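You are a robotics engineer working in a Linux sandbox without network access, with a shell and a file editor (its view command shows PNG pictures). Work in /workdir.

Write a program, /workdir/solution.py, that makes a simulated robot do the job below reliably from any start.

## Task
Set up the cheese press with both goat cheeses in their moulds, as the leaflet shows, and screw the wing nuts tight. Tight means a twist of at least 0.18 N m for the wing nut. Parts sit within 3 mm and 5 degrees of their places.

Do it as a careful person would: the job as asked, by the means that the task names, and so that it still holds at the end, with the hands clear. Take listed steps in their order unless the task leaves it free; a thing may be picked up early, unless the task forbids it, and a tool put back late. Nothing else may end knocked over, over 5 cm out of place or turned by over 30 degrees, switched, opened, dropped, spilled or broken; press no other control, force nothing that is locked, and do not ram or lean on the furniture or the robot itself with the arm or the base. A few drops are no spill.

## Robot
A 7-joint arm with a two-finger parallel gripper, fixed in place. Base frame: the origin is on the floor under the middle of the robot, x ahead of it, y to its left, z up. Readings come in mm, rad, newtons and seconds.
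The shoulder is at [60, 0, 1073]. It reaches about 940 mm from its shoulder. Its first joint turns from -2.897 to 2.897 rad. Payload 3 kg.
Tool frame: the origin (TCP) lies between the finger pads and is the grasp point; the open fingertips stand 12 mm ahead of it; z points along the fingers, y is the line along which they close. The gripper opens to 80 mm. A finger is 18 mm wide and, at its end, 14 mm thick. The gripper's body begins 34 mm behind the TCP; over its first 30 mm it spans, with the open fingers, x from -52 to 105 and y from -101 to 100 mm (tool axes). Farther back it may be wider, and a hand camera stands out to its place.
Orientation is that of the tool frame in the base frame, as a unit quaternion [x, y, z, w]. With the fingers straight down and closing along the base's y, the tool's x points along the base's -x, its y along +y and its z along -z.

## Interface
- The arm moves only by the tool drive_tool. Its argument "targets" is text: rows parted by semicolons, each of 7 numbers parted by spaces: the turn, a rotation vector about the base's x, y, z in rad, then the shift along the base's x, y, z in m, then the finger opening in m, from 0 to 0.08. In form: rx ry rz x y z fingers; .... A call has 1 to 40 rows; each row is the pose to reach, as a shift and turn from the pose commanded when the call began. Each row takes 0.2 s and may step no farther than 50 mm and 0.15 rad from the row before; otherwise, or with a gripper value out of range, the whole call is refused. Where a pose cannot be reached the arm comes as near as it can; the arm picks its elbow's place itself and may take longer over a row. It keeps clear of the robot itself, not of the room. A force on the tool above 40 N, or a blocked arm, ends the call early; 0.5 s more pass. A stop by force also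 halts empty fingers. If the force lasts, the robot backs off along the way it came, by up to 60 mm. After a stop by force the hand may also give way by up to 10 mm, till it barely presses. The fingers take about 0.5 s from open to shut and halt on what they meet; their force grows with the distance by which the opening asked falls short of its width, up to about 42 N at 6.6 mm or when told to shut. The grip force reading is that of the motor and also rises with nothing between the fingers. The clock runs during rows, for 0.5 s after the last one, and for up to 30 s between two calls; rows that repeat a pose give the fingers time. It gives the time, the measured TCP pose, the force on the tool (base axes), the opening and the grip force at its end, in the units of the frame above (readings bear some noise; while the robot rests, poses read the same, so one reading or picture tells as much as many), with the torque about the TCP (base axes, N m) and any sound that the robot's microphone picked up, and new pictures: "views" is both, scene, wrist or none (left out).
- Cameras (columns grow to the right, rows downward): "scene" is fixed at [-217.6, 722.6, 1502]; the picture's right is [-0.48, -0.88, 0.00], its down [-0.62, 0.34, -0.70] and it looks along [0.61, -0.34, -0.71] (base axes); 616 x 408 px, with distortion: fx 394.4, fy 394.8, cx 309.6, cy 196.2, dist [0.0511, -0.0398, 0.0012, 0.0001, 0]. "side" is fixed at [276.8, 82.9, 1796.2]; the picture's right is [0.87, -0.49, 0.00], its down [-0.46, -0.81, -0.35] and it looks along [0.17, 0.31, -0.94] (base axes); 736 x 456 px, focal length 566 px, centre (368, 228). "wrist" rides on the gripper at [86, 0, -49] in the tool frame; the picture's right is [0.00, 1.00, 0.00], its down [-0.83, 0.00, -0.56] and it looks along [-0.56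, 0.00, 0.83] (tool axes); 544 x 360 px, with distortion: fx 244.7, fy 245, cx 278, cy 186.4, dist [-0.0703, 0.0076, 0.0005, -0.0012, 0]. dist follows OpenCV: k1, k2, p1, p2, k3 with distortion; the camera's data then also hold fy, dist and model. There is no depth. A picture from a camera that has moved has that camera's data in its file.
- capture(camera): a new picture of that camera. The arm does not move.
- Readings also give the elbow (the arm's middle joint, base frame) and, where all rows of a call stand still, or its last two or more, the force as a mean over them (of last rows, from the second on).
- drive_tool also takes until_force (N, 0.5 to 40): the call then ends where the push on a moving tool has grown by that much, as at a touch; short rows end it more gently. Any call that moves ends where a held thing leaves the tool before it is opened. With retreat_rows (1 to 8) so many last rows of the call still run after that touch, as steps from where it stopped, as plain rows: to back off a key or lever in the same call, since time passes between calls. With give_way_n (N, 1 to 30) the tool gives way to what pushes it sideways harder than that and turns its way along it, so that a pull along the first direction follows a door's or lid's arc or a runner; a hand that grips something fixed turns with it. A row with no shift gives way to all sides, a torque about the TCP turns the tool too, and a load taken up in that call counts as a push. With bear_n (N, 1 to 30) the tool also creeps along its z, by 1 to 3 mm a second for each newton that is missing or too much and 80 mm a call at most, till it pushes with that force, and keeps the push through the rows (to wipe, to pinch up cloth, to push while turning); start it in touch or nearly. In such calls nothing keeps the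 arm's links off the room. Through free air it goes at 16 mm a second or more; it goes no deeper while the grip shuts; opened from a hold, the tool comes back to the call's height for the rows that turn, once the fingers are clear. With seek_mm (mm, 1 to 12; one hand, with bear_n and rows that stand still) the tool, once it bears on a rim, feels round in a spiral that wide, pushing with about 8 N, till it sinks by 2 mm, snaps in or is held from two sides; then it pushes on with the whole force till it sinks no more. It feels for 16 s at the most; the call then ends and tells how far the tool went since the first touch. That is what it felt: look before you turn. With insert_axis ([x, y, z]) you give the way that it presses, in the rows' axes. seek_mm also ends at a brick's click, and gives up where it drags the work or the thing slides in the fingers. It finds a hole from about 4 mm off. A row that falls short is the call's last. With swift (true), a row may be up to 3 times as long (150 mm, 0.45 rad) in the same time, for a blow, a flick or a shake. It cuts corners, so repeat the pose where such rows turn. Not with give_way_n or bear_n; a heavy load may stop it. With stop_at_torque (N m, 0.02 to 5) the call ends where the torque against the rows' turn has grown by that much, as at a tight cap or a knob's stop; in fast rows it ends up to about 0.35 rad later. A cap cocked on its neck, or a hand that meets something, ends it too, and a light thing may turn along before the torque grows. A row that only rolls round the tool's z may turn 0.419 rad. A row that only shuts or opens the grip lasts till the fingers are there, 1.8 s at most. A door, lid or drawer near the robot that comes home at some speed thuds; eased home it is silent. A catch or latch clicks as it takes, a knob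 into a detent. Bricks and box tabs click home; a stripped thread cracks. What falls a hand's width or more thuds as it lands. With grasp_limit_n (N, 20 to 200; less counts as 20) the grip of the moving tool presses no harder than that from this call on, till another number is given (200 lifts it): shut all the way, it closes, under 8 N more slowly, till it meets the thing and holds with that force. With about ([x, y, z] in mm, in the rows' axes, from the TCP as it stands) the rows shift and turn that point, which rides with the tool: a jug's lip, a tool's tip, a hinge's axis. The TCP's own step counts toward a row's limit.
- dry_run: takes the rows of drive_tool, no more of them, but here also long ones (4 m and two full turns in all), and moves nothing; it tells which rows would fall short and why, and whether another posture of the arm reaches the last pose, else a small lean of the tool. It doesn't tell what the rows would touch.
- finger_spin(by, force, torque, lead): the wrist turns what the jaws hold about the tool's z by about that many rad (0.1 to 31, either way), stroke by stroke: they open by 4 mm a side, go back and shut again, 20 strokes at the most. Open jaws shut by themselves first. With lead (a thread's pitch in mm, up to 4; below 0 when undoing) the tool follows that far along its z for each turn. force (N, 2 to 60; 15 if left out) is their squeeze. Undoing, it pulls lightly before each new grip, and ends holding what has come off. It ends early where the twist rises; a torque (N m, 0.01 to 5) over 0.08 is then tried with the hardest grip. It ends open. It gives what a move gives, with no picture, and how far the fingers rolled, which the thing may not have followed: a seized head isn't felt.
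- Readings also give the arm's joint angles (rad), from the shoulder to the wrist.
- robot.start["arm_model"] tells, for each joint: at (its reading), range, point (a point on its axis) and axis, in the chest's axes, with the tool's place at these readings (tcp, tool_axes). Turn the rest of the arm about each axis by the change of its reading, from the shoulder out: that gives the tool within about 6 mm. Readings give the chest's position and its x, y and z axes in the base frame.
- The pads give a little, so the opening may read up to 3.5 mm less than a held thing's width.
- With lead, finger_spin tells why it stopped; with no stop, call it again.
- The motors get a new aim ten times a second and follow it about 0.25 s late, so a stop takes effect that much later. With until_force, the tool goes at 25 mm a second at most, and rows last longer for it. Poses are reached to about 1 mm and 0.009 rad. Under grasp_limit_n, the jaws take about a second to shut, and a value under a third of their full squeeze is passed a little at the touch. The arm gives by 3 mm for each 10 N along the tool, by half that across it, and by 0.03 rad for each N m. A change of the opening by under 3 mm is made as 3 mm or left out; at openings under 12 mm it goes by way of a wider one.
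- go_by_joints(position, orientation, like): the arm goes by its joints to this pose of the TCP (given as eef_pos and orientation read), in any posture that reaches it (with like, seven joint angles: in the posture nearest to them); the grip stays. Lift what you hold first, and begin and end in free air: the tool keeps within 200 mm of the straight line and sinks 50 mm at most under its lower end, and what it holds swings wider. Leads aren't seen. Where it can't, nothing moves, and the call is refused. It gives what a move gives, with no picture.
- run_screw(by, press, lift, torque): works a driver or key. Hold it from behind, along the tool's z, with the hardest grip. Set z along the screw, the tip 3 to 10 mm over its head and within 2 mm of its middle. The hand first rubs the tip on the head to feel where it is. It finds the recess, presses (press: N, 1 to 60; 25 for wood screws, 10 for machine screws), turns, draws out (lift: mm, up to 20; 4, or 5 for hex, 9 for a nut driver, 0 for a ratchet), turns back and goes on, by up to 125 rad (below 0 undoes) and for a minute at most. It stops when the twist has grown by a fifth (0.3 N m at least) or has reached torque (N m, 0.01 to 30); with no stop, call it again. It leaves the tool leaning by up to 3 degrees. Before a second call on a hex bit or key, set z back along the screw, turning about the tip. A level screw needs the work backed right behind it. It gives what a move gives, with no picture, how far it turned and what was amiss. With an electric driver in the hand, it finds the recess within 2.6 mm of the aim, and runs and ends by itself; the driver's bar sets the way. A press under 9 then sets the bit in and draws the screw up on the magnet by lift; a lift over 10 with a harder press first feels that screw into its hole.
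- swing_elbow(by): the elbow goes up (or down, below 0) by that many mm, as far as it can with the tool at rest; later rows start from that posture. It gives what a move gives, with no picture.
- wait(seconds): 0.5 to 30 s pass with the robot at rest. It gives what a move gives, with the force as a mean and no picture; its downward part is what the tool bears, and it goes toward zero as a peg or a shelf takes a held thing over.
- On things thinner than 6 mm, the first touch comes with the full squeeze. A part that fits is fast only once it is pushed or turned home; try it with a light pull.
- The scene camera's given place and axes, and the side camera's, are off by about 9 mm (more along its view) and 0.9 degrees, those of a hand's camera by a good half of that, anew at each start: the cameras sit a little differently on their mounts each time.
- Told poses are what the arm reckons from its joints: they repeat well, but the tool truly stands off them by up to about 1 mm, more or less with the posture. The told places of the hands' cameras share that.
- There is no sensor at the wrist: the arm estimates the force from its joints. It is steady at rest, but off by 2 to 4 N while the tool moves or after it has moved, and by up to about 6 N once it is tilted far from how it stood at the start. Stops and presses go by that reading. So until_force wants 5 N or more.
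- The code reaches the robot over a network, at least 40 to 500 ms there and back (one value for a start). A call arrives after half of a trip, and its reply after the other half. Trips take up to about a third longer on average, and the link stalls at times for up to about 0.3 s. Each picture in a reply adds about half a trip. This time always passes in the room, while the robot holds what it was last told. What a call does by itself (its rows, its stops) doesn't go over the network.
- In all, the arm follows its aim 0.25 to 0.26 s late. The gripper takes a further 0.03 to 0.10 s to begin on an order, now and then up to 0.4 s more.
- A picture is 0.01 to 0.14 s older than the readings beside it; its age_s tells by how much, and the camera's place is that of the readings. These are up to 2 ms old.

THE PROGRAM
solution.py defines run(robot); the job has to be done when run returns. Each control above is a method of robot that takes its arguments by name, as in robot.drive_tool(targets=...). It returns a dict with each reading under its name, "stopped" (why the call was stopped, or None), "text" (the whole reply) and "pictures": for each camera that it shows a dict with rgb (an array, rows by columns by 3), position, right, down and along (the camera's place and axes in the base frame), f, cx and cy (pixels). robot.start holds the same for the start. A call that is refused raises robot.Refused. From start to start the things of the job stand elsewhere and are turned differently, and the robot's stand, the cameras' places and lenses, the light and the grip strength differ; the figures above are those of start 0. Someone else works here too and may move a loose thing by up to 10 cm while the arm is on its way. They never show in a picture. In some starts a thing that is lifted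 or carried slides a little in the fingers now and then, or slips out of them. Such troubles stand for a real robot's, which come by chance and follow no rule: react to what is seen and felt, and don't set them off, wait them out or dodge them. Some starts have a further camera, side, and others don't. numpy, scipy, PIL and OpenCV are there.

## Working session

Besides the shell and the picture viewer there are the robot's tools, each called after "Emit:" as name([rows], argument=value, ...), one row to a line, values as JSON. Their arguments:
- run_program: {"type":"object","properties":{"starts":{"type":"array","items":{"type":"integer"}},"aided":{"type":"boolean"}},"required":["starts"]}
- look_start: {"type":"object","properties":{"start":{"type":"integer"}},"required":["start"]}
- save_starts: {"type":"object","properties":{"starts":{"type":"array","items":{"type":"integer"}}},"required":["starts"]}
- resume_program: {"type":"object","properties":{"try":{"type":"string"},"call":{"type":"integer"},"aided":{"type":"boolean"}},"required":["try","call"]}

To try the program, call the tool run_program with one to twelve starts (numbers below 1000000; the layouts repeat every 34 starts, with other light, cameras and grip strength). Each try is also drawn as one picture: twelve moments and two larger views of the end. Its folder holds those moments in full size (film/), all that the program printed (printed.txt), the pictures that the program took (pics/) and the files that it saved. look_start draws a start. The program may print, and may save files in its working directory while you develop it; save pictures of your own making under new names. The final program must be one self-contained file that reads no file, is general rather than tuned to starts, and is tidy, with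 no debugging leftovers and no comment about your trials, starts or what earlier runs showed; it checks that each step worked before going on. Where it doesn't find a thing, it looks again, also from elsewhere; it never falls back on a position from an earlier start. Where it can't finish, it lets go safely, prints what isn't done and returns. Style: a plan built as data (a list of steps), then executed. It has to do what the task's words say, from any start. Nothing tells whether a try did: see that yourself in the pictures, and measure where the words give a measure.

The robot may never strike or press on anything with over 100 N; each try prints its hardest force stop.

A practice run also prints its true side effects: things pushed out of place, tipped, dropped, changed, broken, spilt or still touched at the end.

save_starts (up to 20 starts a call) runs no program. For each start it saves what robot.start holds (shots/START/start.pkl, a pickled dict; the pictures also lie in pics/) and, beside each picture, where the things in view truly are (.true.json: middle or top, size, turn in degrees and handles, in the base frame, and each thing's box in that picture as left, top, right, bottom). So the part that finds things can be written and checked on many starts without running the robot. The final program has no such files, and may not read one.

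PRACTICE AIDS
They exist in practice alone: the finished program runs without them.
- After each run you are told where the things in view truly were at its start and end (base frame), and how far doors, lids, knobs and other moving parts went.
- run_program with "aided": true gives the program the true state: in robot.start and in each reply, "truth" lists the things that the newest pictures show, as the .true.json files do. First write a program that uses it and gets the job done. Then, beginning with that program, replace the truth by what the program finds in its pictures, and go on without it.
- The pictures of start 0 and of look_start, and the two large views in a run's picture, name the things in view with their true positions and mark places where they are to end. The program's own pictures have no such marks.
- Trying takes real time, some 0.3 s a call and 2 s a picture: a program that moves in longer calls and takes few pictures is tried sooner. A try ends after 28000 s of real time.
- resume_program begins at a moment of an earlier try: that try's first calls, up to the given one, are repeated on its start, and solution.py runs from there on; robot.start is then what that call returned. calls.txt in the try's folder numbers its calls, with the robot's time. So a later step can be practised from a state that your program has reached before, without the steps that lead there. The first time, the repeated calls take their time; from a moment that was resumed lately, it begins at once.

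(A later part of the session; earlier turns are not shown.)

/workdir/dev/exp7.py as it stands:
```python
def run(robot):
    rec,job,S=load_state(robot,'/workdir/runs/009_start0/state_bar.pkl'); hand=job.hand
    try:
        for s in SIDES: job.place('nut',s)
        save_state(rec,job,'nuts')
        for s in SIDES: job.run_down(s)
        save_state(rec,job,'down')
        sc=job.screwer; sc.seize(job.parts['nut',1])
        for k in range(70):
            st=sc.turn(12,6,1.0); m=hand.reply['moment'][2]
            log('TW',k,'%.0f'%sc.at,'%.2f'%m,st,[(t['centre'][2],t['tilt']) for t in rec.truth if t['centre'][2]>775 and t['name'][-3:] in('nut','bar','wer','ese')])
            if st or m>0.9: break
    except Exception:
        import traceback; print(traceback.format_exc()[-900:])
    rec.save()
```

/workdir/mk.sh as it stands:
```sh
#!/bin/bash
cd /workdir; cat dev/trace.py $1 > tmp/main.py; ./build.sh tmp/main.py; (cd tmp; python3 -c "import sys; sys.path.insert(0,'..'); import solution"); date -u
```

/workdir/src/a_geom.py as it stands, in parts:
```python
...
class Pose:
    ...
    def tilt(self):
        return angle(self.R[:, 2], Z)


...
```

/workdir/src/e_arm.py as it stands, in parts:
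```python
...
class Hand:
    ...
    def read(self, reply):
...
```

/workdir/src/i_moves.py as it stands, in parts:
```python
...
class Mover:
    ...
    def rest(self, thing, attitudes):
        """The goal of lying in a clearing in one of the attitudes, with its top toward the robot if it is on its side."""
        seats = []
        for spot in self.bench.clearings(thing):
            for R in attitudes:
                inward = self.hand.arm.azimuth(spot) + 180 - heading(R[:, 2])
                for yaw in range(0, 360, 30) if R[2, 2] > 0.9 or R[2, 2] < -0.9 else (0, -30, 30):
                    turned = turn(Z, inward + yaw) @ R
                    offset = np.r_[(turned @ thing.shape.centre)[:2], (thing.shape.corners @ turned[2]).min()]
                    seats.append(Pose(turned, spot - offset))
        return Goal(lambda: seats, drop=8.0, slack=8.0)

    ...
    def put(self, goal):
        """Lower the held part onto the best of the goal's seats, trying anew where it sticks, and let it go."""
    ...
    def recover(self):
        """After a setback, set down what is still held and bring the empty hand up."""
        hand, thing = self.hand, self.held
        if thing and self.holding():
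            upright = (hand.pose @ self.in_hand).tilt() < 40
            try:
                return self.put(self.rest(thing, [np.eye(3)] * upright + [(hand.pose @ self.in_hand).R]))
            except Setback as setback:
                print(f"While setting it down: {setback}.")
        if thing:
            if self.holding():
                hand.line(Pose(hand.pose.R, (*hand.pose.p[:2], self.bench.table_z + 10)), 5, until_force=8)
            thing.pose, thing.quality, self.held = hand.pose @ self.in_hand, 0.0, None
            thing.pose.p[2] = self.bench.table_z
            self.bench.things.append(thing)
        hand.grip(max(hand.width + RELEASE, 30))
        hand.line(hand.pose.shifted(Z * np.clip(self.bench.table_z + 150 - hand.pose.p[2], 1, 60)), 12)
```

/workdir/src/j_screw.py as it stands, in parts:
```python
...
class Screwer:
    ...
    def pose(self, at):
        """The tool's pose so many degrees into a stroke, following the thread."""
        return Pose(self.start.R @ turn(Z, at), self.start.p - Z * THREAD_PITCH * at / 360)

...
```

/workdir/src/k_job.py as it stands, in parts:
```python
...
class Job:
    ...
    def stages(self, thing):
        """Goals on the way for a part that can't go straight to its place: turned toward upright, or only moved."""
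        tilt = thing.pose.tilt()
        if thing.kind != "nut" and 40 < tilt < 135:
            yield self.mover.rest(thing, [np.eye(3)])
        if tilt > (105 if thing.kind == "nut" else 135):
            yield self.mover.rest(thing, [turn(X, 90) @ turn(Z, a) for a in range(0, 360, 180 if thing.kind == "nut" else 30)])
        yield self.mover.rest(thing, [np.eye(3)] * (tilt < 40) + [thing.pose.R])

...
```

View /workdir/start0/pics/000_scene.png

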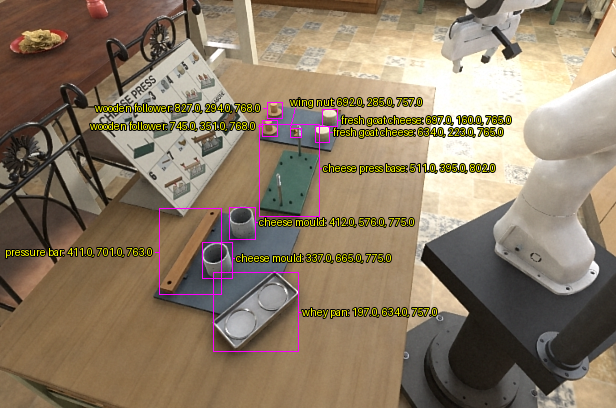

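```bash
cd /workdir && python3 - <<'E'
import re
p='src/k_job.py'; s=open(p).read()
s=s.replace("yield self.mover.rest(thing, [np.eye(3)] * (tilt < 40) + [thing.pose.R])","yield self.mover.rest(thing, [thing.pose.R])")
open(p,'w').write(s)
p='src/i_moves.py'; s=open(p).read()
s=s.replace("""            upright = (hand.pose @ self.in_hand).tilt() < 40
            try:
                return self.put(self.rest(thing, [np.eye(3)] * upright + [(hand.pose @ self.in_hand).R]))""","""            try:
                return self.put(self.rest(thing, [(hand.pose @ self.in_hand).R]))""")
s=s.replace('''        """The goal of lying in a clearing in one of the attitudes, with its top toward the robot if it is on its side."""
        seats = []
''','''        """The goal of lying in a clearing in one of the attitudes, with its top toward the robot if it is on its side."""
        seats, attitudes = [], [np.eye(3) if R[2, 2] > 0.75 else R for R in attitudes]
''')
open(p,'w').write(s)
E
./mk.sh dev/exp7.py && time python3 dev/mock.py /workdir/runs/009_start0 -1; grep -v '#' tmp/log.txt | head -50
```

```text
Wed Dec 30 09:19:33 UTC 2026
mock done 483.39999999999833 26 8.846718072891235
   1 INSPECT nut True q0.80 [742.0 114.0 749.0] d[0.0 0.0 0.0] r[0.0 0.0 0.0] tilt 126 roll 1 
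   1 CHOOSE nut final w46 o52 c4.5 lean 25
   1 REFIT nut q0.80 d[0.0 0.0 0.0] r[0.0 0.0 0.0] 
   2 EXAM q0.80 d[0.0 -0.0 0.0] r[-0.0 0.0 -0.0]
   2 REFIT base q0.80 d[0.0 0.0 0.0] r[0.0 0.0 0.0] 
   2 LETGO gap 0.0 lean 101
   2 REFIT nut q0.80 d[0.0 0.0 0.0] r[0.0 0.0 0.0] 
   3 INSPECT nut True q0.80 [691.7 285.8 758.3] d[0.0 0.0 0.0] r[0.0 0.0 0.0] tilt 91 roll -0 
   3 CHOOSE nut final None
   3 CHOOSE nut rest w14 o34 c1.3 lean 0
   3 REFIT nut q0.80 d[0.0 0.0 0.0] r[0.0 0.0 0.0] 
   4 EXAM q0.80 d[0.0 -0.0 0.0] r[0.0 -0.0 -0.0]
   4 LETGO gap -4.8 lean 0
   4 INSPECT nut True q0.80 [264.6 615.2 757.7] d[0.0 0.0 0.0] r[0.0 0.0 0.0] tilt 91 roll -0 
   5 CHOOSE nut final w46 o66 c1.2 lean 0
   5 REFIT nut q0.80 d[0.0 0.0 0.0] r[0.0 0.0 0.0] 
   5 EXAM q0.80 d[0.0 0.0 -0.0] r[0.0 -0.0 0.0]
   5 REFIT base q0.80 d[0.0 0.0 0.0] r[0.0 0.0 0.0] 
   5 LETGO gap -0.0 lean 91
   5 REFIT nut q0.80 d[0.0 0.0 0.0] r[0.0 0.0 0.0] 
   5 STATE nuts call 138
   6 INSPECT nut True q0.80 [434.4 462.9 872.2] d[0.0 0.0 0.0] r[0.0 0.0 0.0] tilt 0 roll 0 
   6 REFIT bar q0.80 d[0.0 0.0 0.0] r[0.0 0.0 0.0] 
   6 GAP -1 8.18
   6 REFIT nut q0.80 d[0.0 0.0 0.0] r[0.0 0.0 0.0] 
   6 INSPECT nut True q0.80 [434.4 462.9 864.0] d[0.0 0.0 0.0] r[0.0 0.0 0.0] tilt 0 roll 0 
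   6 REFIT bar q0.80 d[0.0 0.0 0.0] r[0.0 0.0 0.0] 
   6 GAP -1 0.00
   7 INSPECT nut True q0.80 [586.3 326.7 872.1] d[0.0 0.0 0.0] r[0.0 0.0 0.0] tilt 0 roll 0 
   7 REFIT bar q0.80 d[0.0 0.0 0.0] r[0.0 0.0 0.0] 
   7 GAP 1 9.73
   7 REFIT nut q0.80 d[0.0 0.0 0.0] r[0.0 0.0 0.0] 
   8 INSPECT nut True q0.80 [586.3 326.7 862.3] d[0.0 0.0 0.0] r[0.0 0.0 0.0] tilt 0 roll 0 
   8 REFIT bar q0.80 d[0.0 0.0 0.0] r[0.0 0.0 0.0] 
   8 GAP 1 0.00
   8 STATE down call 242
   8 REFIT nut q0.80 d[0.0 0.0 0.0] r[0.0 0.0 0.0] 
   8 TW 0 146 0.00 False []
   8 TW 1 158 0.00 False []
   8 TW 2 170 0.00 False []
   8 TW 3 2 0.00 False []
   8 TW 4 14 0.00 False []
   8 TW 5 26 0.00 False []
   8 TW 6 38 0.00 False []
   8 TW 7 50 0.00 False []
   8 TW 8 62 0.00 False []
   8 TW 9 74 0.00 False []
   8 TW 10 86 0.00 False []
   8 TW 11 98 0.00 False []
   8 TW 12 110 0.00 False []
real	0m9.801s
user	0m9.792s
sys	0m0.295s
```

Emit:
resume_program(try="009_start0", call=99, aided=true)

```text
start 0: the program ran to its end; ended at 771 s after 184 calls; force stops 0; side effects: cp nut0 is still touched; picture: runs/017_start0/film.png
truly, at the start (base frame, mm): cheese press base middle [511.0, 395.0, 802.0], turned -42.0 degrees; whey pan middle [197.0, 634.0, 757.0], turned -74.0 degrees; cheese mould middle [337.0, 665.0, 775.0], turned -127.0 degrees; fresh goat cheese middle [634.0, 223.0, 765.0], turned -45.0 degrees; wooden follower middle [827.0, 294.0, 768.0], turned 76.0 degrees; cheese mould middle [412.0, 576.0, 775.0], turned -87.0 degrees; fresh goat cheese middle [697.0, 160.0, 765.0], turned -45.0 degrees; wooden follower middle [745.0, 351.0, 768.0], turned 27.0 degrees; pressure bar middle [411.0, 701.0, 763.0], turned -45.0 degrees; wing nut middle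 [692.0, 285.0, 757.0], turned 172.0 degrees; wing nut middle [742.0, 114.0, 749.0], turned 64.0 degrees
truly, at the end (base frame, mm): cheese press base middle [510.0, 394.0, 802.0], turned -42.0 degrees; whey pan middle [511.0, 395.0, 764.0], turned -42.0 degrees; cheese mould middle [543.0, 368.0, 786.0], turned -43.0 degrees; fresh goat cheese middle [480.0, 423.0, 780.0], turned -33.0 degrees; wooden follower middle [543.0, 368.0, 817.0], turned 165.0 degrees; cheese mould middle [479.0, 423.0, 786.0], turned 123.0 degrees; fresh goat cheese middle [544.0, 369.0, 780.0], turned 82.0 degrees; wooden follower middle [480.0, 423.0, 817.0], turned -176.0 degrees; pressure bar middle [510.0, 393.0, 845.0], turned 138.0 degrees; wing nut middle [586.0, 326.0, 867.0], turned -148.0 degrees; wing nut middle [434.0, 462.0, 861.0], turned -114.0 degrees; curd board middle [718.0, 245.0, 744.0], turned -45.0 degrees; cheese press leaflet middle [749.0, 605.0, 873.0], turned -47.0 degrees; mould board middle [344.0, 634.0, 748.0], turned -45.0 degrees
```

```bash
cd /workdir; cat runs/017_start0/printed.txt; grep -v '#' runs/017_start0/log.txt | cut -c1-220
```

```text
 334 INSPECT nut True q0.82 [742.2 114.2 749.6] d[0.2 0.2 0.5] r[-0.6 0.0 0.1] tilt 126 roll 0 err[0.2 0.2 0.6] tilt 125.5/126
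 335 CHOOSE nut final w46 o52 c3.8 lean 25
 341 REFIT nut q0.82 d[-0.2 -0.0 0.4] r[-0.4 0.2 0.2] err[0.1 0.1 1.0] tilt 125.5/126
 363 EXAM q0.89 d[0.6 -0.4 0.4] r[0.5 2.6 0.0]
 363 REFIT base None d[0.0 0.0 0.0] r[0.0 0.0 0.0] err[-0.7 -0.2 1.1] tilt 0.0/0
 371 LETGO gap 1.0 lean 98
 375 REFIT nut q0.75 d[-1.4 0.8 -1.4] r[-0.6 0.4 -1.0] err[-1.9 0.9 -0.2] tilt 0.7/0
 389 INSPECT nut True q0.79 [694.9 285.9 758.4] d[3.1 0.1 -0.1] r[3.9 17.8 -0.5] tilt 90 roll 18 err[0.9 0.9 1.4] tilt 90.0/90
 390 CHOOSE nut final None
 390 CHOOSE nut rest w13 o33 c1.2 lean 0
 397 REFIT nut q0.85 d[-0.2 -0.1 0.3] r[0.4 -0.3 -0.1] err[0.7 0.7 1.8] tilt 89.6/90
 442 EXAM q0.91 d[-0.3 1.0 -0.2] r[1.4 3.8 4.1]
 451 LETGO gap 1.5 lean 4
 465 INSPECT nut True q0.77 [264.7 616.0 758.8] d[-0.2 0.7 1.2] r[0.2 0.2 1.4] tilt 90 roll 18 err[-0.3 1.0 1.8] tilt 90.2/90
 465 CHOOSE nut final w45 o65 c2.2 lean 0
 468 REFIT nut q0.85 d[0.2 0.1 -0.1] r[0.5 0.2 0.0] err[-0.1 1.1 1.6] tilt 90.7/90
 491 EXAM q0.85 d[0.5 0.1 -0.2] r[0.0 0.3 0.0]
 491 REFIT base None d[0.0 0.0 0.0] r[0.0 0.0 0.0] err[-0.7 -0.2 1.1] tilt 0.0/0
 497 LETGO gap -0.2 lean 90
 501 REFIT nut q0.55 d[1.8 -0.7 -0.9] r[2.9 -0.2 6.8] err[1.1 -1.6 1.1] tilt 3.0/0
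 501 STATE nuts call 138
 511 INSPECT nut True q0.82 [434.5 462.7 871.3] d[1.5 -0.9 0.5] r[1.2 -0.3 0.5] tilt 1 roll 1 err[0.5 0.7 0.3] tilt 0.6/0
 511 REFIT bar q0.80 d[0.1 -0.4 1.5] r[-0.3 -0.5 -0.0] err[-0.2 -0.1 1.7] tilt 0.2/0
 511 GAP -1 6.90
 514 REFIT nut q0.86 d[0.0 0.1 0.2] r[0.3 0.4 0.1] err[0.6 0.8 0.6] tilt 1.0/0
 693 INSPECT nut True q0.73 [434.7 462.9 865.0] d[0.4 -0.3 0.4] r[-2.1 -1.3 51.0] tilt 1 roll -1 err[0.7 0.9 1.0] tilt 1.4/0
 693 REFIT bar q0.86 d[0.3 0.6 -1.4] r[1.1 -1.2 0.1] err[-0.1 0.4 0.3] tilt 1.5/0
 693 GAP -1 2.22
 698 REFIT nut q0.89 d[-0.1 0.2 0.1] r[0.5 0.2 -0.3] err[0.6 1.0 1.1] tilt 0.9/0
 775 INSPECT nut True q0.79 [434.7 462.8 863.7] d[-0.2 -0.2 0.8] r[0.2 0.7 -41.6] tilt 1 roll -1 err[0.7 0.8 1.7] tilt 0.6/0
 775 REFIT bar None d[0.0 0.0 0.0] r[0.0 0.0 0.0] err[-0.1 0.4 -0.7] tilt 1.5/1
 775 GAP -1 0.87
 780 REFIT nut q0.84 d[-0.2 0.0 -0.3] r[-0.3 -0.0 -0.2] err[0.5 0.9 1.4] tilt 0.8/0
 819 INSPECT nut True q0.78 [434.3 462.9 862.0] d[-0.2 0.2 -0.5] r[0.5 -0.1 -12.4] tilt 0 roll -0 err[0.3 0.9 1.0] tilt 0.4/0
 819 REFIT bar q0.86 d[-0.4 -0.1 1.7] r[-1.6 -1.1 0.7] err[0.3 1.4 0.0] tilt 2.4/2
 819 GAP -1 0.76
 829 INSPECT nut True q0.79 [586.6 327.2 870.7] d[-1.5 1.0 -0.4] r[-1.4 2.7 -152.5] tilt 1 roll -1 err[-0.4 0.2 0.7] tilt 1.0/0
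 829 REFIT bar q0.92 d[0.1 -0.2 0.5] r[-0.4 0.1 -0.0] err[0.4 1.3 0.5] tilt 2.5/2
 829 GAP 1 1.02
 836 REFIT nut q0.88 d[0.1 -0.0 -0.0] r[-0.2 -0.2 -0.0] err[-0.4 0.2 0.7] tilt 1.2/0
 881 INSPECT nut True q0.75 [586.7 327.2 869.4] d[-0.0 -0.0 -0.3] r[-0.0 -0.7 -57.1] tilt 1 roll -1 err[-0.3 0.2 0.4] tilt 1.1/0
 881 REFIT bar q0.80 d[-0.4 -0.6 -0.6] r[-0.5 0.5 -0.7] err[0.1 0.7 -0.1] tilt 2.3/2
 881 GAP 1 0.33
 881 STATE down call 222
 886 REFIT nut q0.83 d[-0.0 -0.2 0.3] r[0.1 0.5 -0.4] err[-0.2 -0.0 0.7] tilt 1.3/0
 896 TW 0 139 0.06 False [(780.0, 0), (817.0, 0), (780.0, 0), (817.0, 0), (846.0, 2), (869.0, 0), (861.0, 0)]
 900 TW 1 151 -0.02 False [(780.0, 0), (817.0, 0), (780.0, 0), (817.0, 0), (846.0, 2), (869.0, 0), (861.0, 0)]
 904 TW 2 163 0.00 False [(780.0, 0), (817.0, 0), (780.0, 0), (817.0, 0), (846.0, 2), (869.0, 0), (861.0, 0)]
 909 TW 3 175 0.06 False [(780.0, 0), (817.0, 0), (780.0, 0), (817.0, 0), (846.0, 2), (869.0, 0), (861.0, 0)]
 923 TW 4 7 0.03 False [(780.0, 0), (817.0, 0), (780.0, 0), (817.0, 0), (846.0, 2), (869.0, 0), (861.0, 0)]
 927 TW 5 19 0.10 False [(780.0, 0), (817.0, 0), (780.0, 0), (817.0, 0), (846.0, 2), (869.0, 0), (861.0, 0)]
 930 TW 6 31 -0.07 False [(780.0, 0), (817.0, 0), (780.0, 0), (817.0, 0), (846.0, 2), (869.0, 0), (861.0, 0)]
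 934 TW 7 43 -0.06 False [(780.0, 0), (817.0, 0), (780.0, 0), (817.0, 0), (846.0, 2), (869.0, 0), (861.0, 0)]
 938 TW 8 55 0.03 False [(780.0, 0), (817.0, 0), (780.0, 0), (817.0, 0), (846.0, 2), (868.0, 0), (861.0, 0)]
 942 TW 9 67 -0.10 False [(780.0, 0), (817.0, 0), (780.0, 0), (817.0, 0), (846.0, 2), (868.0, 0), (861.0, 0)]
 945 TW 10 79 0.08 False [(780.0, 0), (817.0, 0), (780.0, 0), (817.0, 0), (846.0, 2), (868.0, 0), (861.0, 0)]
 949 TW 11 91 0.05 False [(780.0, 0), (817.0, 0), (780.0, 0), (817.0, 0), (846.0, 2), (868.0, 0), (861.0, 0)]
 953 TW 12 103 0.17 False [(780.0, 0), (817.0, 0), (780.0, 0), (817.0, 0), (846.0, 2), (868.0, 0), (861.0, 0)]
 958 TW 13 115 0.03 False [(780.0, 0), (817.0, 0), (780.0, 0), (817.0, 0), (845.0, 2), (868.0, 0), (861.0, 0)]
 963 TW 14 127 0.01 False [(780.0, 0), (817.0, 0), (780.0, 0), (817.0, 0), (845.0, 2), (868.0, 0), (861.0, 0)]
 967 TW 15 139 -0.04 False [(780.0, 0), (817.0, 0), (780.0, 0), (817.0, 0), (845.0, 2), (868.0, 0), (861.0, 0)]
 972 TW 16 151 -0.12 False [(780.0, 0), (817.0, 0), (780.0, 0), (817.0, 0), (845.0, 2), (868.0, 0), (861.0, 0)]
 977 TW 17 163 0.03 False [(780.0, 0), (817.0, 0), (780.0, 0), (817.0, 0), (845.0, 2), (868.0, 0), (861.0, 0)]
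 982 TW 18 175 0.09 False [(780.0, 0), (817.0, 0), (780.0, 0), (817.0, 0), (845.0, 2), (868.0, 0), (861.0, 0)]
1001 TW 19 7 0.17 False [(780.0, 0), (817.0, 0), (780.0, 0), (817.0, 0), (845.0, 2), (868.0, 0), (861.0, 0)]
1006 TW 20 19 0.13 False [(780.0, 0), (817.0, 0), (780.0, 0), (817.0, 0), (845.0, 2), (868.0, 0), (861.0, 0)]
1011 TW 21 31 0.16 False [(780.0, 0), (817.0, 0), (780.0, 0), (817.0, 0), (845.0, 2), (868.0, 0), (861.0, 0)]
1018 TW 22 43 0.06 False [(780.0, 0), (817.0, 0), (780.0, 0), (817.0, 0), (845.0, 2), (868.0, 0), (861.0, 0)]
1024 TW 23 55 0.26 False [(780.0, 0), (817.0, 0), (780.0, 0), (817.0, 0), (845.0, 2), (868.0, 0), (861.0, 0)]
1030 TW 24 67 0.30 False [(780.0, 0), (817.0, 0), (780.0, 0), (817.0, 0), (845.0, 2), (868.0, 0), (861.0, 0)]
1036 TW 25 79 -0.04 False [(780.0, 0), (817.0, 0), (780.0, 0), (817.0, 0), (845.0, 2), (868.0, 0), (861.0, 0)]
1042 TW 26 91 0.24 False [(780.0, 0), (817.0, 0), (780.0, 0), (817.0, 0), (845.0, 2), (868.0, 0), (861.0, 0)]
1047 TW 27 103 0.23 False [(780.0, 0), (817.0, 0), (780.0, 0), (817.0, 0), (845.0, 2), (868.0, 0), (861.0, 0)]
1053 TW 28 115 0.08 False [(780.0, 0), (817.0, 0), (780.0, 0), (817.0, 0), (845.0, 2), (868.0, 0), (861.0, 0)]
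1058 TW 29 127 0.22 False [(780.0, 0), (817.0, 0), (780.0, 0), (817.0, 0), (845.0, 2), (868.0, 0), (861.0, 0)]
1064 TW 30 139 0.17 False [(780.0, 0), (817.0, 0), (780.0, 0), (817.0, 0), (845.0, 2), (868.0, 0), (861.0, 0)]
1072 TW 31 151 0.08 False [(780.0, 0), (817.0, 0), (780.0, 0), (817.0, 0), (845.0, 2), (868.0, 0), (861.0, 0)]
1081 TW 32 163 0.13 False [(780.0, 0), (817.0, 0), (780.0, 0), (817.0, 0), (845.0, 2), (868.0, 0), (861.0, 0)]
1086 TW 33 175 0.47 False [(780.0, 0), (817.0, 0), (780.0, 0), (817.0, 0), (845.0, 2), (868.0, 0), (861.0, 0)]
1106 TW 34 7 0.09 False [(780.0, 0), (817.0, 0), (780.0, 0), (817.0, 0), (845.0, 2), (868.0, 0), (861.0, 0)]
1110 TW 35 19 0.33 False [(780.0, 0), (817.0, 0), (780.0, 0), (817.0, 0), (845.0, 2), (868.0, 0), (861.0, 1)]
1114 TW 36 31 0.23 False [(780.0, 0), (817.0, 0), (780.0, 0), (817.0, 0), (845.0, 2), (868.0, 0), (861.0, 1)]
1119 TW 37 43 0.25 False [(780.0, 0), (817.0, 0), (780.0, 0), (817.0, 0), (845.0, 2), (867.0, 0), (861.0, 1)]
1126 TW 38 55 0.15 False [(780.0, 0), (817.0, 0), (780.0, 0), (817.0, 0), (845.0, 2), (867.0, 0), (861.0, 1)]
1132 TW 39 67 0.15 False [(780.0, 0), (817.0, 0), (780.0, 0), (817.0, 0), (845.0, 2), (867.0, 0), (861.0, 1)]
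1136 TW 40 79 0.36 False [(780.0, 0), (817.0, 0), (780.0, 0), (817.0, 0), (845.0, 2), (867.0, 0), (861.0, 1)]
1142 TW 41 91 0.44 False [(780.0, 0), (817.0, 0), (780.0, 0), (817.0, 0), (845.0, 2), (867.0, 0), (861.0, 1)]
1148 TW 42 103 0.26 False [(780.0, 0), (817.0, 0), (780.0, 0), (817.0, 0), (845.0, 2), (867.0, 0), (861.0, 1)]
1155 TW 43 115 0.25 False [(780.0, 0), (817.0, 0), (780.0, 0), (817.0, 0), (845.0, 2), (867.0, 0), (861.0, 1)]
1162 TW 44 127 0.41 False [(780.0, 0), (817.0, 0), (780.0, 0), (817.0, 0), (845.0, 2), (867.0, 0), (861.0, 1)]
1168 TW 45 139 0.37 False [(780.0, 0), (817.0, 0), (780.0, 0), (817.0, 0), (845.0, 2), (867.0, 0), (861.0, 1)]
1174 TW 46 151 0.25 False [(780.0, 0), (817.0, 0), (780.0, 0), (817.0, 0), (845.0, 2), (867.0, 0), (861.0, 1)]
1182 TW 47 163 0.04 False [(780.0, 0), (817.0, 0), (780.0, 0), (817.0, 0), (845.0, 2), (867.0, 0), (861.0, 1)]
1187 TW 48 171 0.29 True [(780.0, 0), (817.0, 0), (780.0, 0), (817.0, 0), (845.0, 2), (867.0, 0), (861.0, 1)]
```

View /workdir/runs/017_start0/film.png

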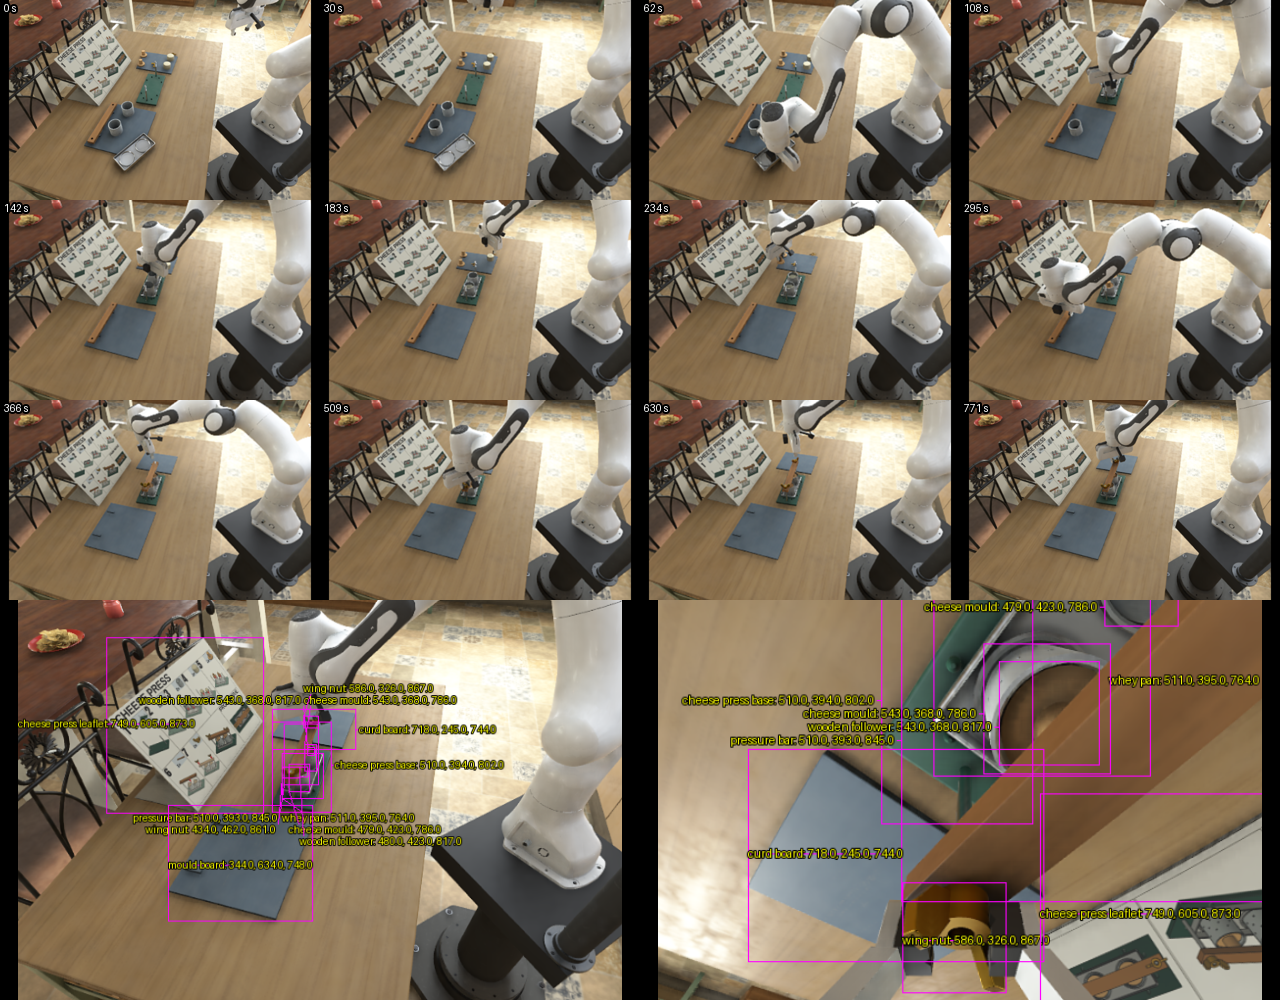

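```bash
cd /workdir && grep '#' runs/017_start0/log.txt | tail -32 | cut -c1-200; echo; grep '#' runs/017_start0/log.txt | sed -n '1,60p' | cut -c1-190
```

```text
1006 #252 drive 3 {'stop_at_torque': 1.0} t719 [586.9 326.1 872.0] F[0.5 -1.3 -0.1] M0.13 w16.8 g42.1 q3 0.90 q7 -1.58 
1011 #253 drive 3 {'stop_at_torque': 1.0} t721 [586.8 326.1 871.9] F[0.6 -1.3 -0.1] M0.16 w16.8 g42.4 q3 0.88 q7 -1.39 
1018 #254 drive 3 {'stop_at_torque': 1.0} t722 [586.8 326.0 871.9] F[1.1 -1.8 0.8] M0.06 w16.8 g42.3 q3 0.84 q7 -1.19 
1024 #255 drive 3 {'stop_at_torque': 1.0} t724 [586.7 326.0 871.9] F[0.9 -1.9 -0.2] M0.26 w16.8 g41.7 q3 0.81 q7 -1.00 
1030 #256 drive 3 {'stop_at_torque': 1.0} t725 [586.7 326.0 871.8] F[0.0 -1.4 -0.4] M0.30 w16.8 g42.3 q3 0.77 q7 -0.82 
1036 #257 drive 3 {'stop_at_torque': 1.0} t726 [586.6 326.0 871.8] F[1.4 -1.5 -0.9] M-0.04 w16.8 g42.4 q3 0.73 q7 -0.63 
1042 #258 drive 3 {'stop_at_torque': 1.0} t728 [586.6 326.0 871.7] F[0.5 -1.4 0.3] M0.24 w17.0 g41.7 q3 0.69 q7 -0.44 
1047 #259 drive 3 {'stop_at_torque': 1.0} t729 [586.5 326.0 871.7] F[2.0 -1.4 0.1] M0.23 w17.0 g41.8 q3 0.65 q7 -0.26 
1053 #260 drive 3 {'stop_at_torque': 1.0} t731 [586.5 326.1 871.7] F[1.8 -1.1 1.1] M0.08 w17.0 g41.9 q3 0.63 q7 -0.05 
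1058 #261 drive 3 {'stop_at_torque': 1.0} t732 [586.5 326.2 871.6] F[1.5 -2.3 -0.1] M0.22 w17.7 g42.0 q3 0.59 q7 0.13 
1064 #262 drive 3 {'stop_at_torque': 1.0} t734 [586.6 326.2 871.6] F[2.0 -0.6 -0.2] M0.17 w17.9 g42.1 q3 0.55 q7 0.32 
1072 #263 drive 3 {'stop_at_torque': 1.0} t736 [586.6 326.2 871.6] F[1.8 -1.4 0.3] M0.08 w17.9 g41.8 q3 0.51 q7 0.51 
1081 #264 drive 3 {'stop_at_torque': 1.0} t738 [586.6 326.3 871.5] F[1.8 -0.9 -0.8] M0.13 w17.9 g41.6 q3 0.47 q7 0.70 
1086 #265 drive 3 {'stop_at_torque': 1.0} t739 [586.6 326.2 871.5] F[1.1 -1.8 -2.9] M0.47 w17.9 g41.9 q3 0.43 q7 0.89 
1091 #266 drive 2 {'stop_at_torque': 1.0} t741 [586.6 326.2 871.5] F[1.7 -2.0 -3.6] M0.35 w17.9 g42.1 q3 0.41 q7 0.97 
1097 #267 drive 10  t744 [586.6 326.6 871.9] F[2.1 -1.2 0.1] M0.18 w55.9 g0.1 q3 0.95 q7 -1.87 
1100 #268 drive 2 {'grasp_limit_n': 200} t746 [586.7 326.3 872.1] F[2.4 -1.7 0.5] M0.27 w17.9 g41.8 q3 0.95 q7 -1.87 
1106 #269 drive 3 {'stop_at_torque': 1.0} t747 [586.7 326.3 872.0] F[1.7 -0.5 -1.0] M0.09 w17.9 g42.2 q3 0.94 q7 -1.77 
1110 #270 drive 3 {'stop_at_torque': 1.0} t749 [586.7 326.3 872.0] F[1.9 -1.5 0.3] M0.33 w17.9 g42.5 q3 0.90 q7 -1.58 
1114 #271 drive 3 {'stop_at_torque': 1.0} t750 [586.7 326.3 872.0] F[1.3 -1.9 0.1] M0.23 w17.9 g42.1 q3 0.87 q7 -1.39 
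1119 #272 drive 3 {'stop_at_torque': 1.0} t752 [586.7 326.3 871.9] F[2.1 -1.1 1.2] M0.25 w17.9 g42.0 q3 0.83 q7 -1.21 
1126 #273 drive 3 {'stop_at_torque': 1.0} t753 [586.7 326.3 871.9] F[0.7 -0.8 0.7] M0.15 w17.9 g41.9 q3 0.79 q7 -1.01 
1132 #274 drive 3 {'stop_at_torque': 1.0} t755 [586.7 326.3 871.9] F[1.2 -1.1 0.7] M0.15 w17.9 g42.2 q3 0.76 q7 -0.82 
1136 #275 drive 3 {'stop_at_torque': 1.0} t757 [586.7 326.3 871.8] F[0.1 -3.3 1.6] M0.36 w17.9 g42.2 q3 0.74 q7 -0.63 
1142 #276 drive 3 {'stop_at_torque': 1.0} t758 [586.7 326.3 871.8] F[0.9 -2.2 0.0] M0.44 w18.0 g41.6 q3 0.70 q7 -0.44 
1148 #277 drive 3 {'stop_at_torque': 1.0} t760 [586.7 326.3 871.8] F[0.5 -1.7 -0.2] M0.26 w17.9 g41.6 q3 0.66 q7 -0.25 
1155 #278 drive 3 {'stop_at_torque': 1.0} t762 [586.7 326.3 871.7] F[0.5 -1.8 0.2] M0.25 w17.9 g42.6 q3 0.62 q7 -0.06 
1162 #279 drive 3 {'stop_at_torque': 1.0} t764 [586.7 326.3 871.7] F[0.6 -1.5 1.8] M0.41 w18.0 g41.6 q3 0.58 q7 0.12 
1168 #280 drive 3 {'stop_at_torque': 1.0} t766 [586.7 326.3 871.7] F[0.5 -1.5 0.2] M0.37 w18.0 g41.9 q3 0.54 q7 0.31 
1174 #281 drive 3 {'stop_at_torque': 1.0} t768 [586.7 326.3 871.6] F[0.5 -2.4 1.7] M0.25 w17.9 g42.1 q3 0.50 q7 0.50 
1182 #282 drive 3 {'stop_at_torque': 1.0} t770 [586.5 326.1 871.6] F[0.5 -2.6 -0.1] M0.04 w17.9 g42.0 q3 0.48 q7 0.71 
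1187 #283 drive 3 {'stop_at_torque': 1.0} t771 [586.6 326.2 871.6] F[0.6 -1.6 0.3] M0.29 w17.9 g42.1 q3 0.45 q7 0.85 stopped in row 3: the torque grew by the amount asked; the commanded pose is now th

 328 #100 drive 16 {'views': 'wrist'} t320 [745.7 111.6 820.5] F[0.4 -1.0 -0.2] M0.01 w80.1 g0.0 q3 -0.31 q7 0.53 
 334 #101 drive 16 {'views': 'wrist'} t324 [769.4 121.1 814.3] F[1.5 1.2 0.6] M0.08 w80.1 g0.0 q3 -0.04 q7 -0.71 
 341 #102 drive 19 {'views': 'wrist'} t330 [747.0 111.3 792.7] F[1.6 0.6 1.9] M0.15 w52.0 g0.1 q3 0.35 q7 -2.55 
 343 #103 drive 6 {'until_force': 8} t333 [747.4 111.6 760.1] F[2.9 0.6 0.9] M0.18 w52.0 g0.1 q3 0.34 q7 -2.55 
 345 #104 drive 10 {'until_force': 6} t335 [747.8 111.5 758.6] F[2.2 0.3 2.6] M0.17 w51.9 g0.2 q3 0.34 q7 -2.56 stopped in row 5: the force on the tool changed by as much as was asked; the c
 347 #105 drive 2  t336 [747.1 112.0 759.3] F[2.6 2.8 1.0] M0.15 w52.0 g0.1 q3 0.34 q7 -2.55 
 350 #106 drive 2 {'grasp_limit_n': 200} t338 [747.1 111.9 759.4] F[2.2 2.4 0.9] M0.16 w44.0 g41.6 q3 0.34 q7 -2.55 
 352 #107 drive 5  t340 [746.9 111.7 779.6] F[1.7 1.4 0.1] M0.14 w44.0 g41.3 q3 0.34 q7 -2.54 
 363 #108 drive 29 {'views': 'wrist'} t346 [424.4 468.2 883.2] F[1.5 -2.0 -3.4] M-0.05 w44.0 g41.6 q3 0.19 q7 -0.51 
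 365 #109 drive 1  t348 [425.2 466.8 883.7] F[2.2 -2.4 -3.1] M0.01 w44.0 g41.9 q3 0.20 q7 -0.50 
 371 #110 drive 5 {'until_force': 8} t350 [425.0 467.8 872.0] F[1.4 -2.8 -1.8] M0.14 w44.0 g41.7 q3 0.20 q7 -0.50 stopped in row 5: the force on the tool changed by as much as was asked; the
 373 #111 drive 2  t351 [425.0 467.9 872.1] F[1.7 -2.8 -1.5] M0.15 w55.1 g0.1 q3 0.20 q7 -0.50 
 375 #112 drive 5 {'views': 'wrist'} t353 [425.2 467.7 917.2] F[2.0 -3.3 -2.4] M-0.01 w55.1 g0.0 q3 0.20 q7 -0.55 
 383 #113 drive 35 {'views': 'wrist'} t362 [718.0 293.7 824.0] F[1.0 -0.3 2.4] M0.05 w80.1 g0.1 q3 0.16 q7 0.74 
 388 #114 drive 17 {'views': 'wrist'} t366 [714.2 299.6 824.7] F[1.3 0.8 1.3] M-0.03 w80.1 g0.0 q3 0.38 q7 -0.93 
 397 #115 drive 17 {'views': 'wrist'} t373 [693.3 280.7 792.6] F[1.7 -1.8 -0.1] M-0.04 w33.7 g0.1 q3 0.65 q7 -2.20 
 400 #116 drive 5 {'until_force': 8} t375 [694.5 280.1 763.8] F[1.4 -0.6 0.7] M0.10 w33.7 g0.1 q3 0.64 q7 -2.18 
 402 #117 drive 10 {'until_force': 6} t378 [694.4 280.1 760.6] F[0.7 -1.0 0.2] M0.03 w33.7 g0.0 q3 0.64 q7 -2.18 stopped in row 8: the force on the tool changed by as much as was asked; the 
 404 #118 drive 2  t379 [694.2 279.0 760.7] F[2.1 -1.0 -0.1] M0.15 w33.7 g0.1 q3 0.64 q7 -2.18 
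 415 #119 drive 2 {'grasp_limit_n': 200} t385 [694.1 279.1 761.7] F[2.0 -1.1 2.5] M0.03 w13.9 g42.2 q3 0.64 q7 -2.18 
 419 #120 drive 5  t387 [693.8 279.8 780.9] F[1.4 -0.1 0.4] M0.00 w13.9 g42.0 q3 0.65 q7 -2.19 
 442 #121 drive 37 {'views': 'wrist'} t395 [263.0 621.0 770.1] F[1.1 -1.6 -0.6] M0.02 w13.9 g41.3 q3 0.35 q7 1.31 
 445 #122 drive 1  t397 [263.2 619.7 770.1] F[2.1 -1.8 -0.3] M-0.07 w13.9 g42.2 q3 0.32 q7 1.31 
 451 #123 drive 9 {'until_force': 8} t399 [263.2 619.2 761.7] F[2.0 -1.8 1.1] M0.02 w13.9 g42.6 q3 0.31 q7 1.32 stopped in row 9: the force on the tool changed by as much as was asked; the c
 453 #124 drive 2  t400 [263.2 619.2 761.8] F[2.1 -1.5 0.8] M0.03 w25.0 g0.1 q3 0.31 q7 1.32 
 456 #125 drive 5 {'views': 'wrist'} t402 [263.2 619.4 806.7] F[0.4 -1.2 0.7] M-0.09 w25.0 g0.1 q3 0.34 q7 1.29 
 459 #126 drive 8 {'views': 'wrist'} t405 [268.8 614.3 828.6] F[0.4 -0.5 0.5] M0.05 w80.1 g0.1 q3 0.32 q7 1.58 
 464 #127 drive 17 {'views': 'wrist'} t410 [265.2 619.4 829.4] F[0.9 -1.7 0.6] M-0.04 w80.1 g0.0 q3 0.63 q7 0.02 
 468 #128 drive 4 {'views': 'wrist'} t413 [265.7 611.3 793.9] F[1.7 -2.4 0.4] M0.10 w64.9 g0.1 q3 0.62 q7 -0.14 
 470 #129 drive 5 {'until_force': 8} t416 [265.6 612.3 763.2] F[0.0 -0.2 1.0] M0.06 w64.9 g0.0 q3 0.58 q7 -0.13 
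 473 #130 drive 10 {'until_force': 6} t418 [266.1 612.4 760.5] F[1.0 -0.4 0.4] M0.05 w64.9 g0.1 q3 0.58 q7 -0.13 stopped in row 8: the force on the tool changed by as much as was asked; the 
 475 #131 drive 2  t419 [265.9 611.3 761.5] F[0.8 -1.4 1.0] M-0.01 w64.9 g0.0 q3 0.58 q7 -0.12 
 477 #132 drive 2 {'grasp_limit_n': 200} t421 [265.9 611.2 761.5] F[1.0 -1.4 1.3] M0.00 w42.7 g41.9 q3 0.58 q7 -0.13 
 480 #133 drive 5  t423 [265.3 611.3 780.7] F[1.9 -0.6 -0.8] M0.02 w42.7 g41.2 q3 0.60 q7 -0.14 
 491 #134 drive 36 {'views': 'wrist'} t431 [588.9 324.6 889.3] F[4.0 6.1 3.3] M0.98 w42.7 g41.6 q3 0.71 q7 0.92 
 493 #135 drive 1  t433 [588.4 324.8 889.5] F[3.5 5.0 2.2] M0.78 w42.7 g41.3 q3 0.71 q7 0.92 
 497 #136 drive 5 {'until_force': 8} t435 [588.7 324.3 876.0] F[5.7 5.1 2.4] M1.01 w42.7 g40.5 q3 0.70 q7 0.91 
 499 #137 drive 2  t436 [587.5 324.2 876.0] F[4.5 5.7 3.9] M0.93 w53.9 g0.1 q3 0.70 q7 0.91 
 501 #138 drive 5 {'views': 'wrist'} t438 [588.1 323.8 921.3] F[3.8 6.3 2.8] M0.86 w53.9 g0.1 q3 0.72 q7 0.94 
 505 #139 drive 17 {'views': 'wrist'} t442 [437.8 462.0 941.5] F[1.9 -1.6 0.5] M0.05 w79.9 g0.1 q3 0.53 q7 1.54 
 509 #140 drive 17 {'views': 'wrist'} t447 [434.2 468.3 942.1] F[1.6 -1.1 1.1] M-0.07 w79.9 g0.0 q3 0.81 q7 -0.07 
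 514 #141 drive 4 {'views': 'wrist'} t450 [433.8 462.6 910.3] F[1.3 -1.4 -0.8] M0.00 w55.9 g0.0 q3 0.75 q7 0.08 
 517 #142 drive 5 {'until_force': 8} t453 [434.3 462.3 873.7] F[1.2 -1.0 0.4] M0.04 w55.9 g0.0 q3 0.69 q7 0.12 
 520 #143 drive 2 {'grasp_limit_n': 200} t454 [434.4 462.2 873.8] F[1.8 -1.2 0.6] M0.05 w18.0 g42.3 q3 0.69 q7 0.12 
 526 #144 drive 5 {'stop_at_torque': 0.6} t456 [434.2 462.5 873.5] F[-0.7 -1.0 0.0] M0.08 w18.0 g42.0 q3 0.53 q7 1.03 
 530 #145 drive 10  t459 [435.2 462.2 873.1] F[0.2 -1.6 0.3] M0.08 w55.9 g0.0 q3 1.04 q7 -1.82 
 532 #146 drive 2 {'grasp_limit_n': 200} t461 [435.0 462.4 873.1] F[0.3 -1.3 0.5] M0.12 w18.0 g42.3 q3 1.04 q7 -1.82 
 541 #147 drive 11 {'stop_at_torque': 0.6} t464 [434.2 462.5 872.3] F[0.5 -2.0 0.6] M-0.05 w18.0 g41.7 q3 0.53 q7 1.03 
 545 #148 drive 10  t467 [435.4 462.1 872.9] F[2.0 -1.9 0.4] M-0.05 w55.9 g0.1 q3 1.03 q7 -1.83 
 548 #149 drive 2 {'grasp_limit_n': 200} t468 [435.2 462.3 873.0] F[1.8 -1.5 0.8] M-0.08 w18.0 g42.3 q3 1.03 q7 -1.82 
 556 #150 drive 11 {'stop_at_torque': 0.6} t472 [434.1 462.2 872.3] F[1.3 0.1 0.3] M-0.07 w18.0 g42.2 q3 0.51 q7 1.02 
 560 #151 drive 10  t474 [434.3 462.5 871.5] F[1.2 -0.8 0.4] M0.03 w55.9 g0.1 q3 1.04 q7 -1.81 
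 562 #152 drive 2 {'grasp_limit_n': 200} t476 [434.5 462.2 871.7] F[1.3 -1.7 1.3] M0.01 w18.0 g42.1 q3 1.04 q7 -1.81 
 572 #153 drive 11 {'stop_at_torque': 0.6} t479 [434.7 462.2 871.1] F[1.3 -1.0 0.3] M-0.07 w18.0 g42.0 q3 0.51 q7 1.02 
 575 #154 drive 10  t482 [434.8 463.0 871.1] F[1.4 -1.2 0.1] M0.03 w55.9 g0.0 q3 1.03 q7 -1.82 
 578 #155 drive 2 {'grasp_limit_n': 200} t484 [434.8 462.6 870.9] F[1.3 -2.8 0.0] M0.03 w18.0 g41.8 q3 1.03 q7 -1.82 
 585 #156 drive 11 {'stop_at_torque': 0.6} t486 [434.0 462.4 870.4] F[0.2 -0.9 0.2] M0.05 w18.0 g42.2 q3 0.51 q7 1.02 
 589 #157 drive 10  t490 [434.5 462.2 870.5] F[1.1 -1.5 0.1] M0.10 w55.9 g0.0 q3 1.03 q7 -1.82 
 591 #158 drive 2 {'grasp_limit_n': 200} t491 [434.3 462.3 870.5] F[1.1 -1.4 0.2] M0.09 w18.0 g41.8 q3 1.03 q7 -1.81 
 599 #159 drive 11 {'stop_at_torque': 0.6} t494 [434.2 462.4 869.9] F[1.4 -2.1 -0.1] M-0.01 w18.0 g42.1 q3 0.52 q7 1.03 
```

```bash
cd /workdir && python3 - <<'E'
import pickle
T=pickle.load(open('runs/017_start0/tape.pkl','rb'))
for a,k,r in T[-2:]:
    print(a,{x:y for x,y in k.items() if x!='targets'}); print(r['text'][:900]); print(list(r))
print([t for t in T[-1][2]['truth'] if 'nut' in t['name']])
E
tail -5 runs/017_start0/calls.txt; ls runs/017_start0 runs/017_start0/film
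```

```text
drive_tool {'stop_at_torque': 1.0}
time_s: 769.9
eef_pos: [586.5, 326.1, 871.6]
orientation: [-0.042, 0.999, -0.002, 0.002]
wrist_force: [0.5, -2.6, -0.1]
moment: [0.09, 0.24, 0.04]
grip_width: 17.9
gripper_force: 42.0
joint angles: [0.093, 0.534, 0.485, 1.944, -0.363, 0.747, 0.707]
elbow: [279.0, 58.8, 1308.0]
joints allow a turn about the tool's z of: [2.094, -4.712]
chest position: [-0.1, -0.2, 1073.3]
chest axes: [[1.0, 0.0, 0.0], [0.0, 1.0, 0.0], [0.0, 0.0, 1.0]]
['stopped', 'text', 'time_s', 'eef_pos', 'orientation', 'wrist_force', 'moment', 'grip_width', 'gripper_force', 'joint angles', 'elbow', "joints allow a turn about the tool's z of", 'chest position', 'chest axes', 'truth', 'pictures']
drive_tool {'stop_at_torque': 1.0}
time_s: 771.3
eef_pos: [586.6, 326.2, 871.6]
orientation: [0.038, 0.999, -0.001, 0.002]
wrist_force: [0.6, -1.6, 0.3]
moment: [0.23, 0.36, 0.29]
grip_width: 17.9
gripper_force: 42.1
joint angles: [0.124, 0.527, 0.454, 1.946, -0.337, 0.742, 0.85]
elbow: [277.1, 63.1, 1309.1]
joints allow a turn about the tool's z of: [1.92, -4.887]
chest position: [-0.1, -0.2, 1073.3]
chest axes: [[1.0, 0.0, 0.0], [0.0, 1.0, 0.0], [0.0, 0.0, 1.0]]
stopped in row 3: the torque grew by the amount asked; the commanded pose is now the measured one
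['stopped', 'text', 'time_s', 'eef_pos', 'orientation', 'wrist_force', 'moment', 'grip_width', 'gripper_force', 'joint angles', 'elbow', "joints allow a turn about the tool's z of", 'chest position', 'chest axes', 'stopped in row 3', 'truth', 'pictures']
[{'name': 'wing nut', 'centre': [586.0, 326.0, 867.0], 'size': [46.0, 19.0, 24.0], 'yaw': -148.0, 'tilt': 0, 'foot_top_z': [855.0, 879.0]}, {'name': 'wing nut', 'centre': [434.0, 462.0, 861.0], 'size': [46.0, 19.0, 24.0], 'yaw': -114.0, 'tilt': 1, 'foot_top_z': [849.0, 874.0]}]
279 764.0 s drive_tool
280 765.8 s drive_tool
281 767.6 s drive_tool
282 769.9 s drive_tool
283 771.3 s drive_tool
runs/017_start0:
calls.txt
film
film.png
log.txt
pics
printed.txt
solution.py
state_down.pkl
state_nuts.pkl
tape.pkl

runs/017_start0/film:
00_0s.png
01_30s.png
02_62s.png
03_108s.png
04_142s.png
05_183s.png
06_234s.png
07_295s.png
08_366s.png
09_509s.png
10_630s.png
11_771s.png
```

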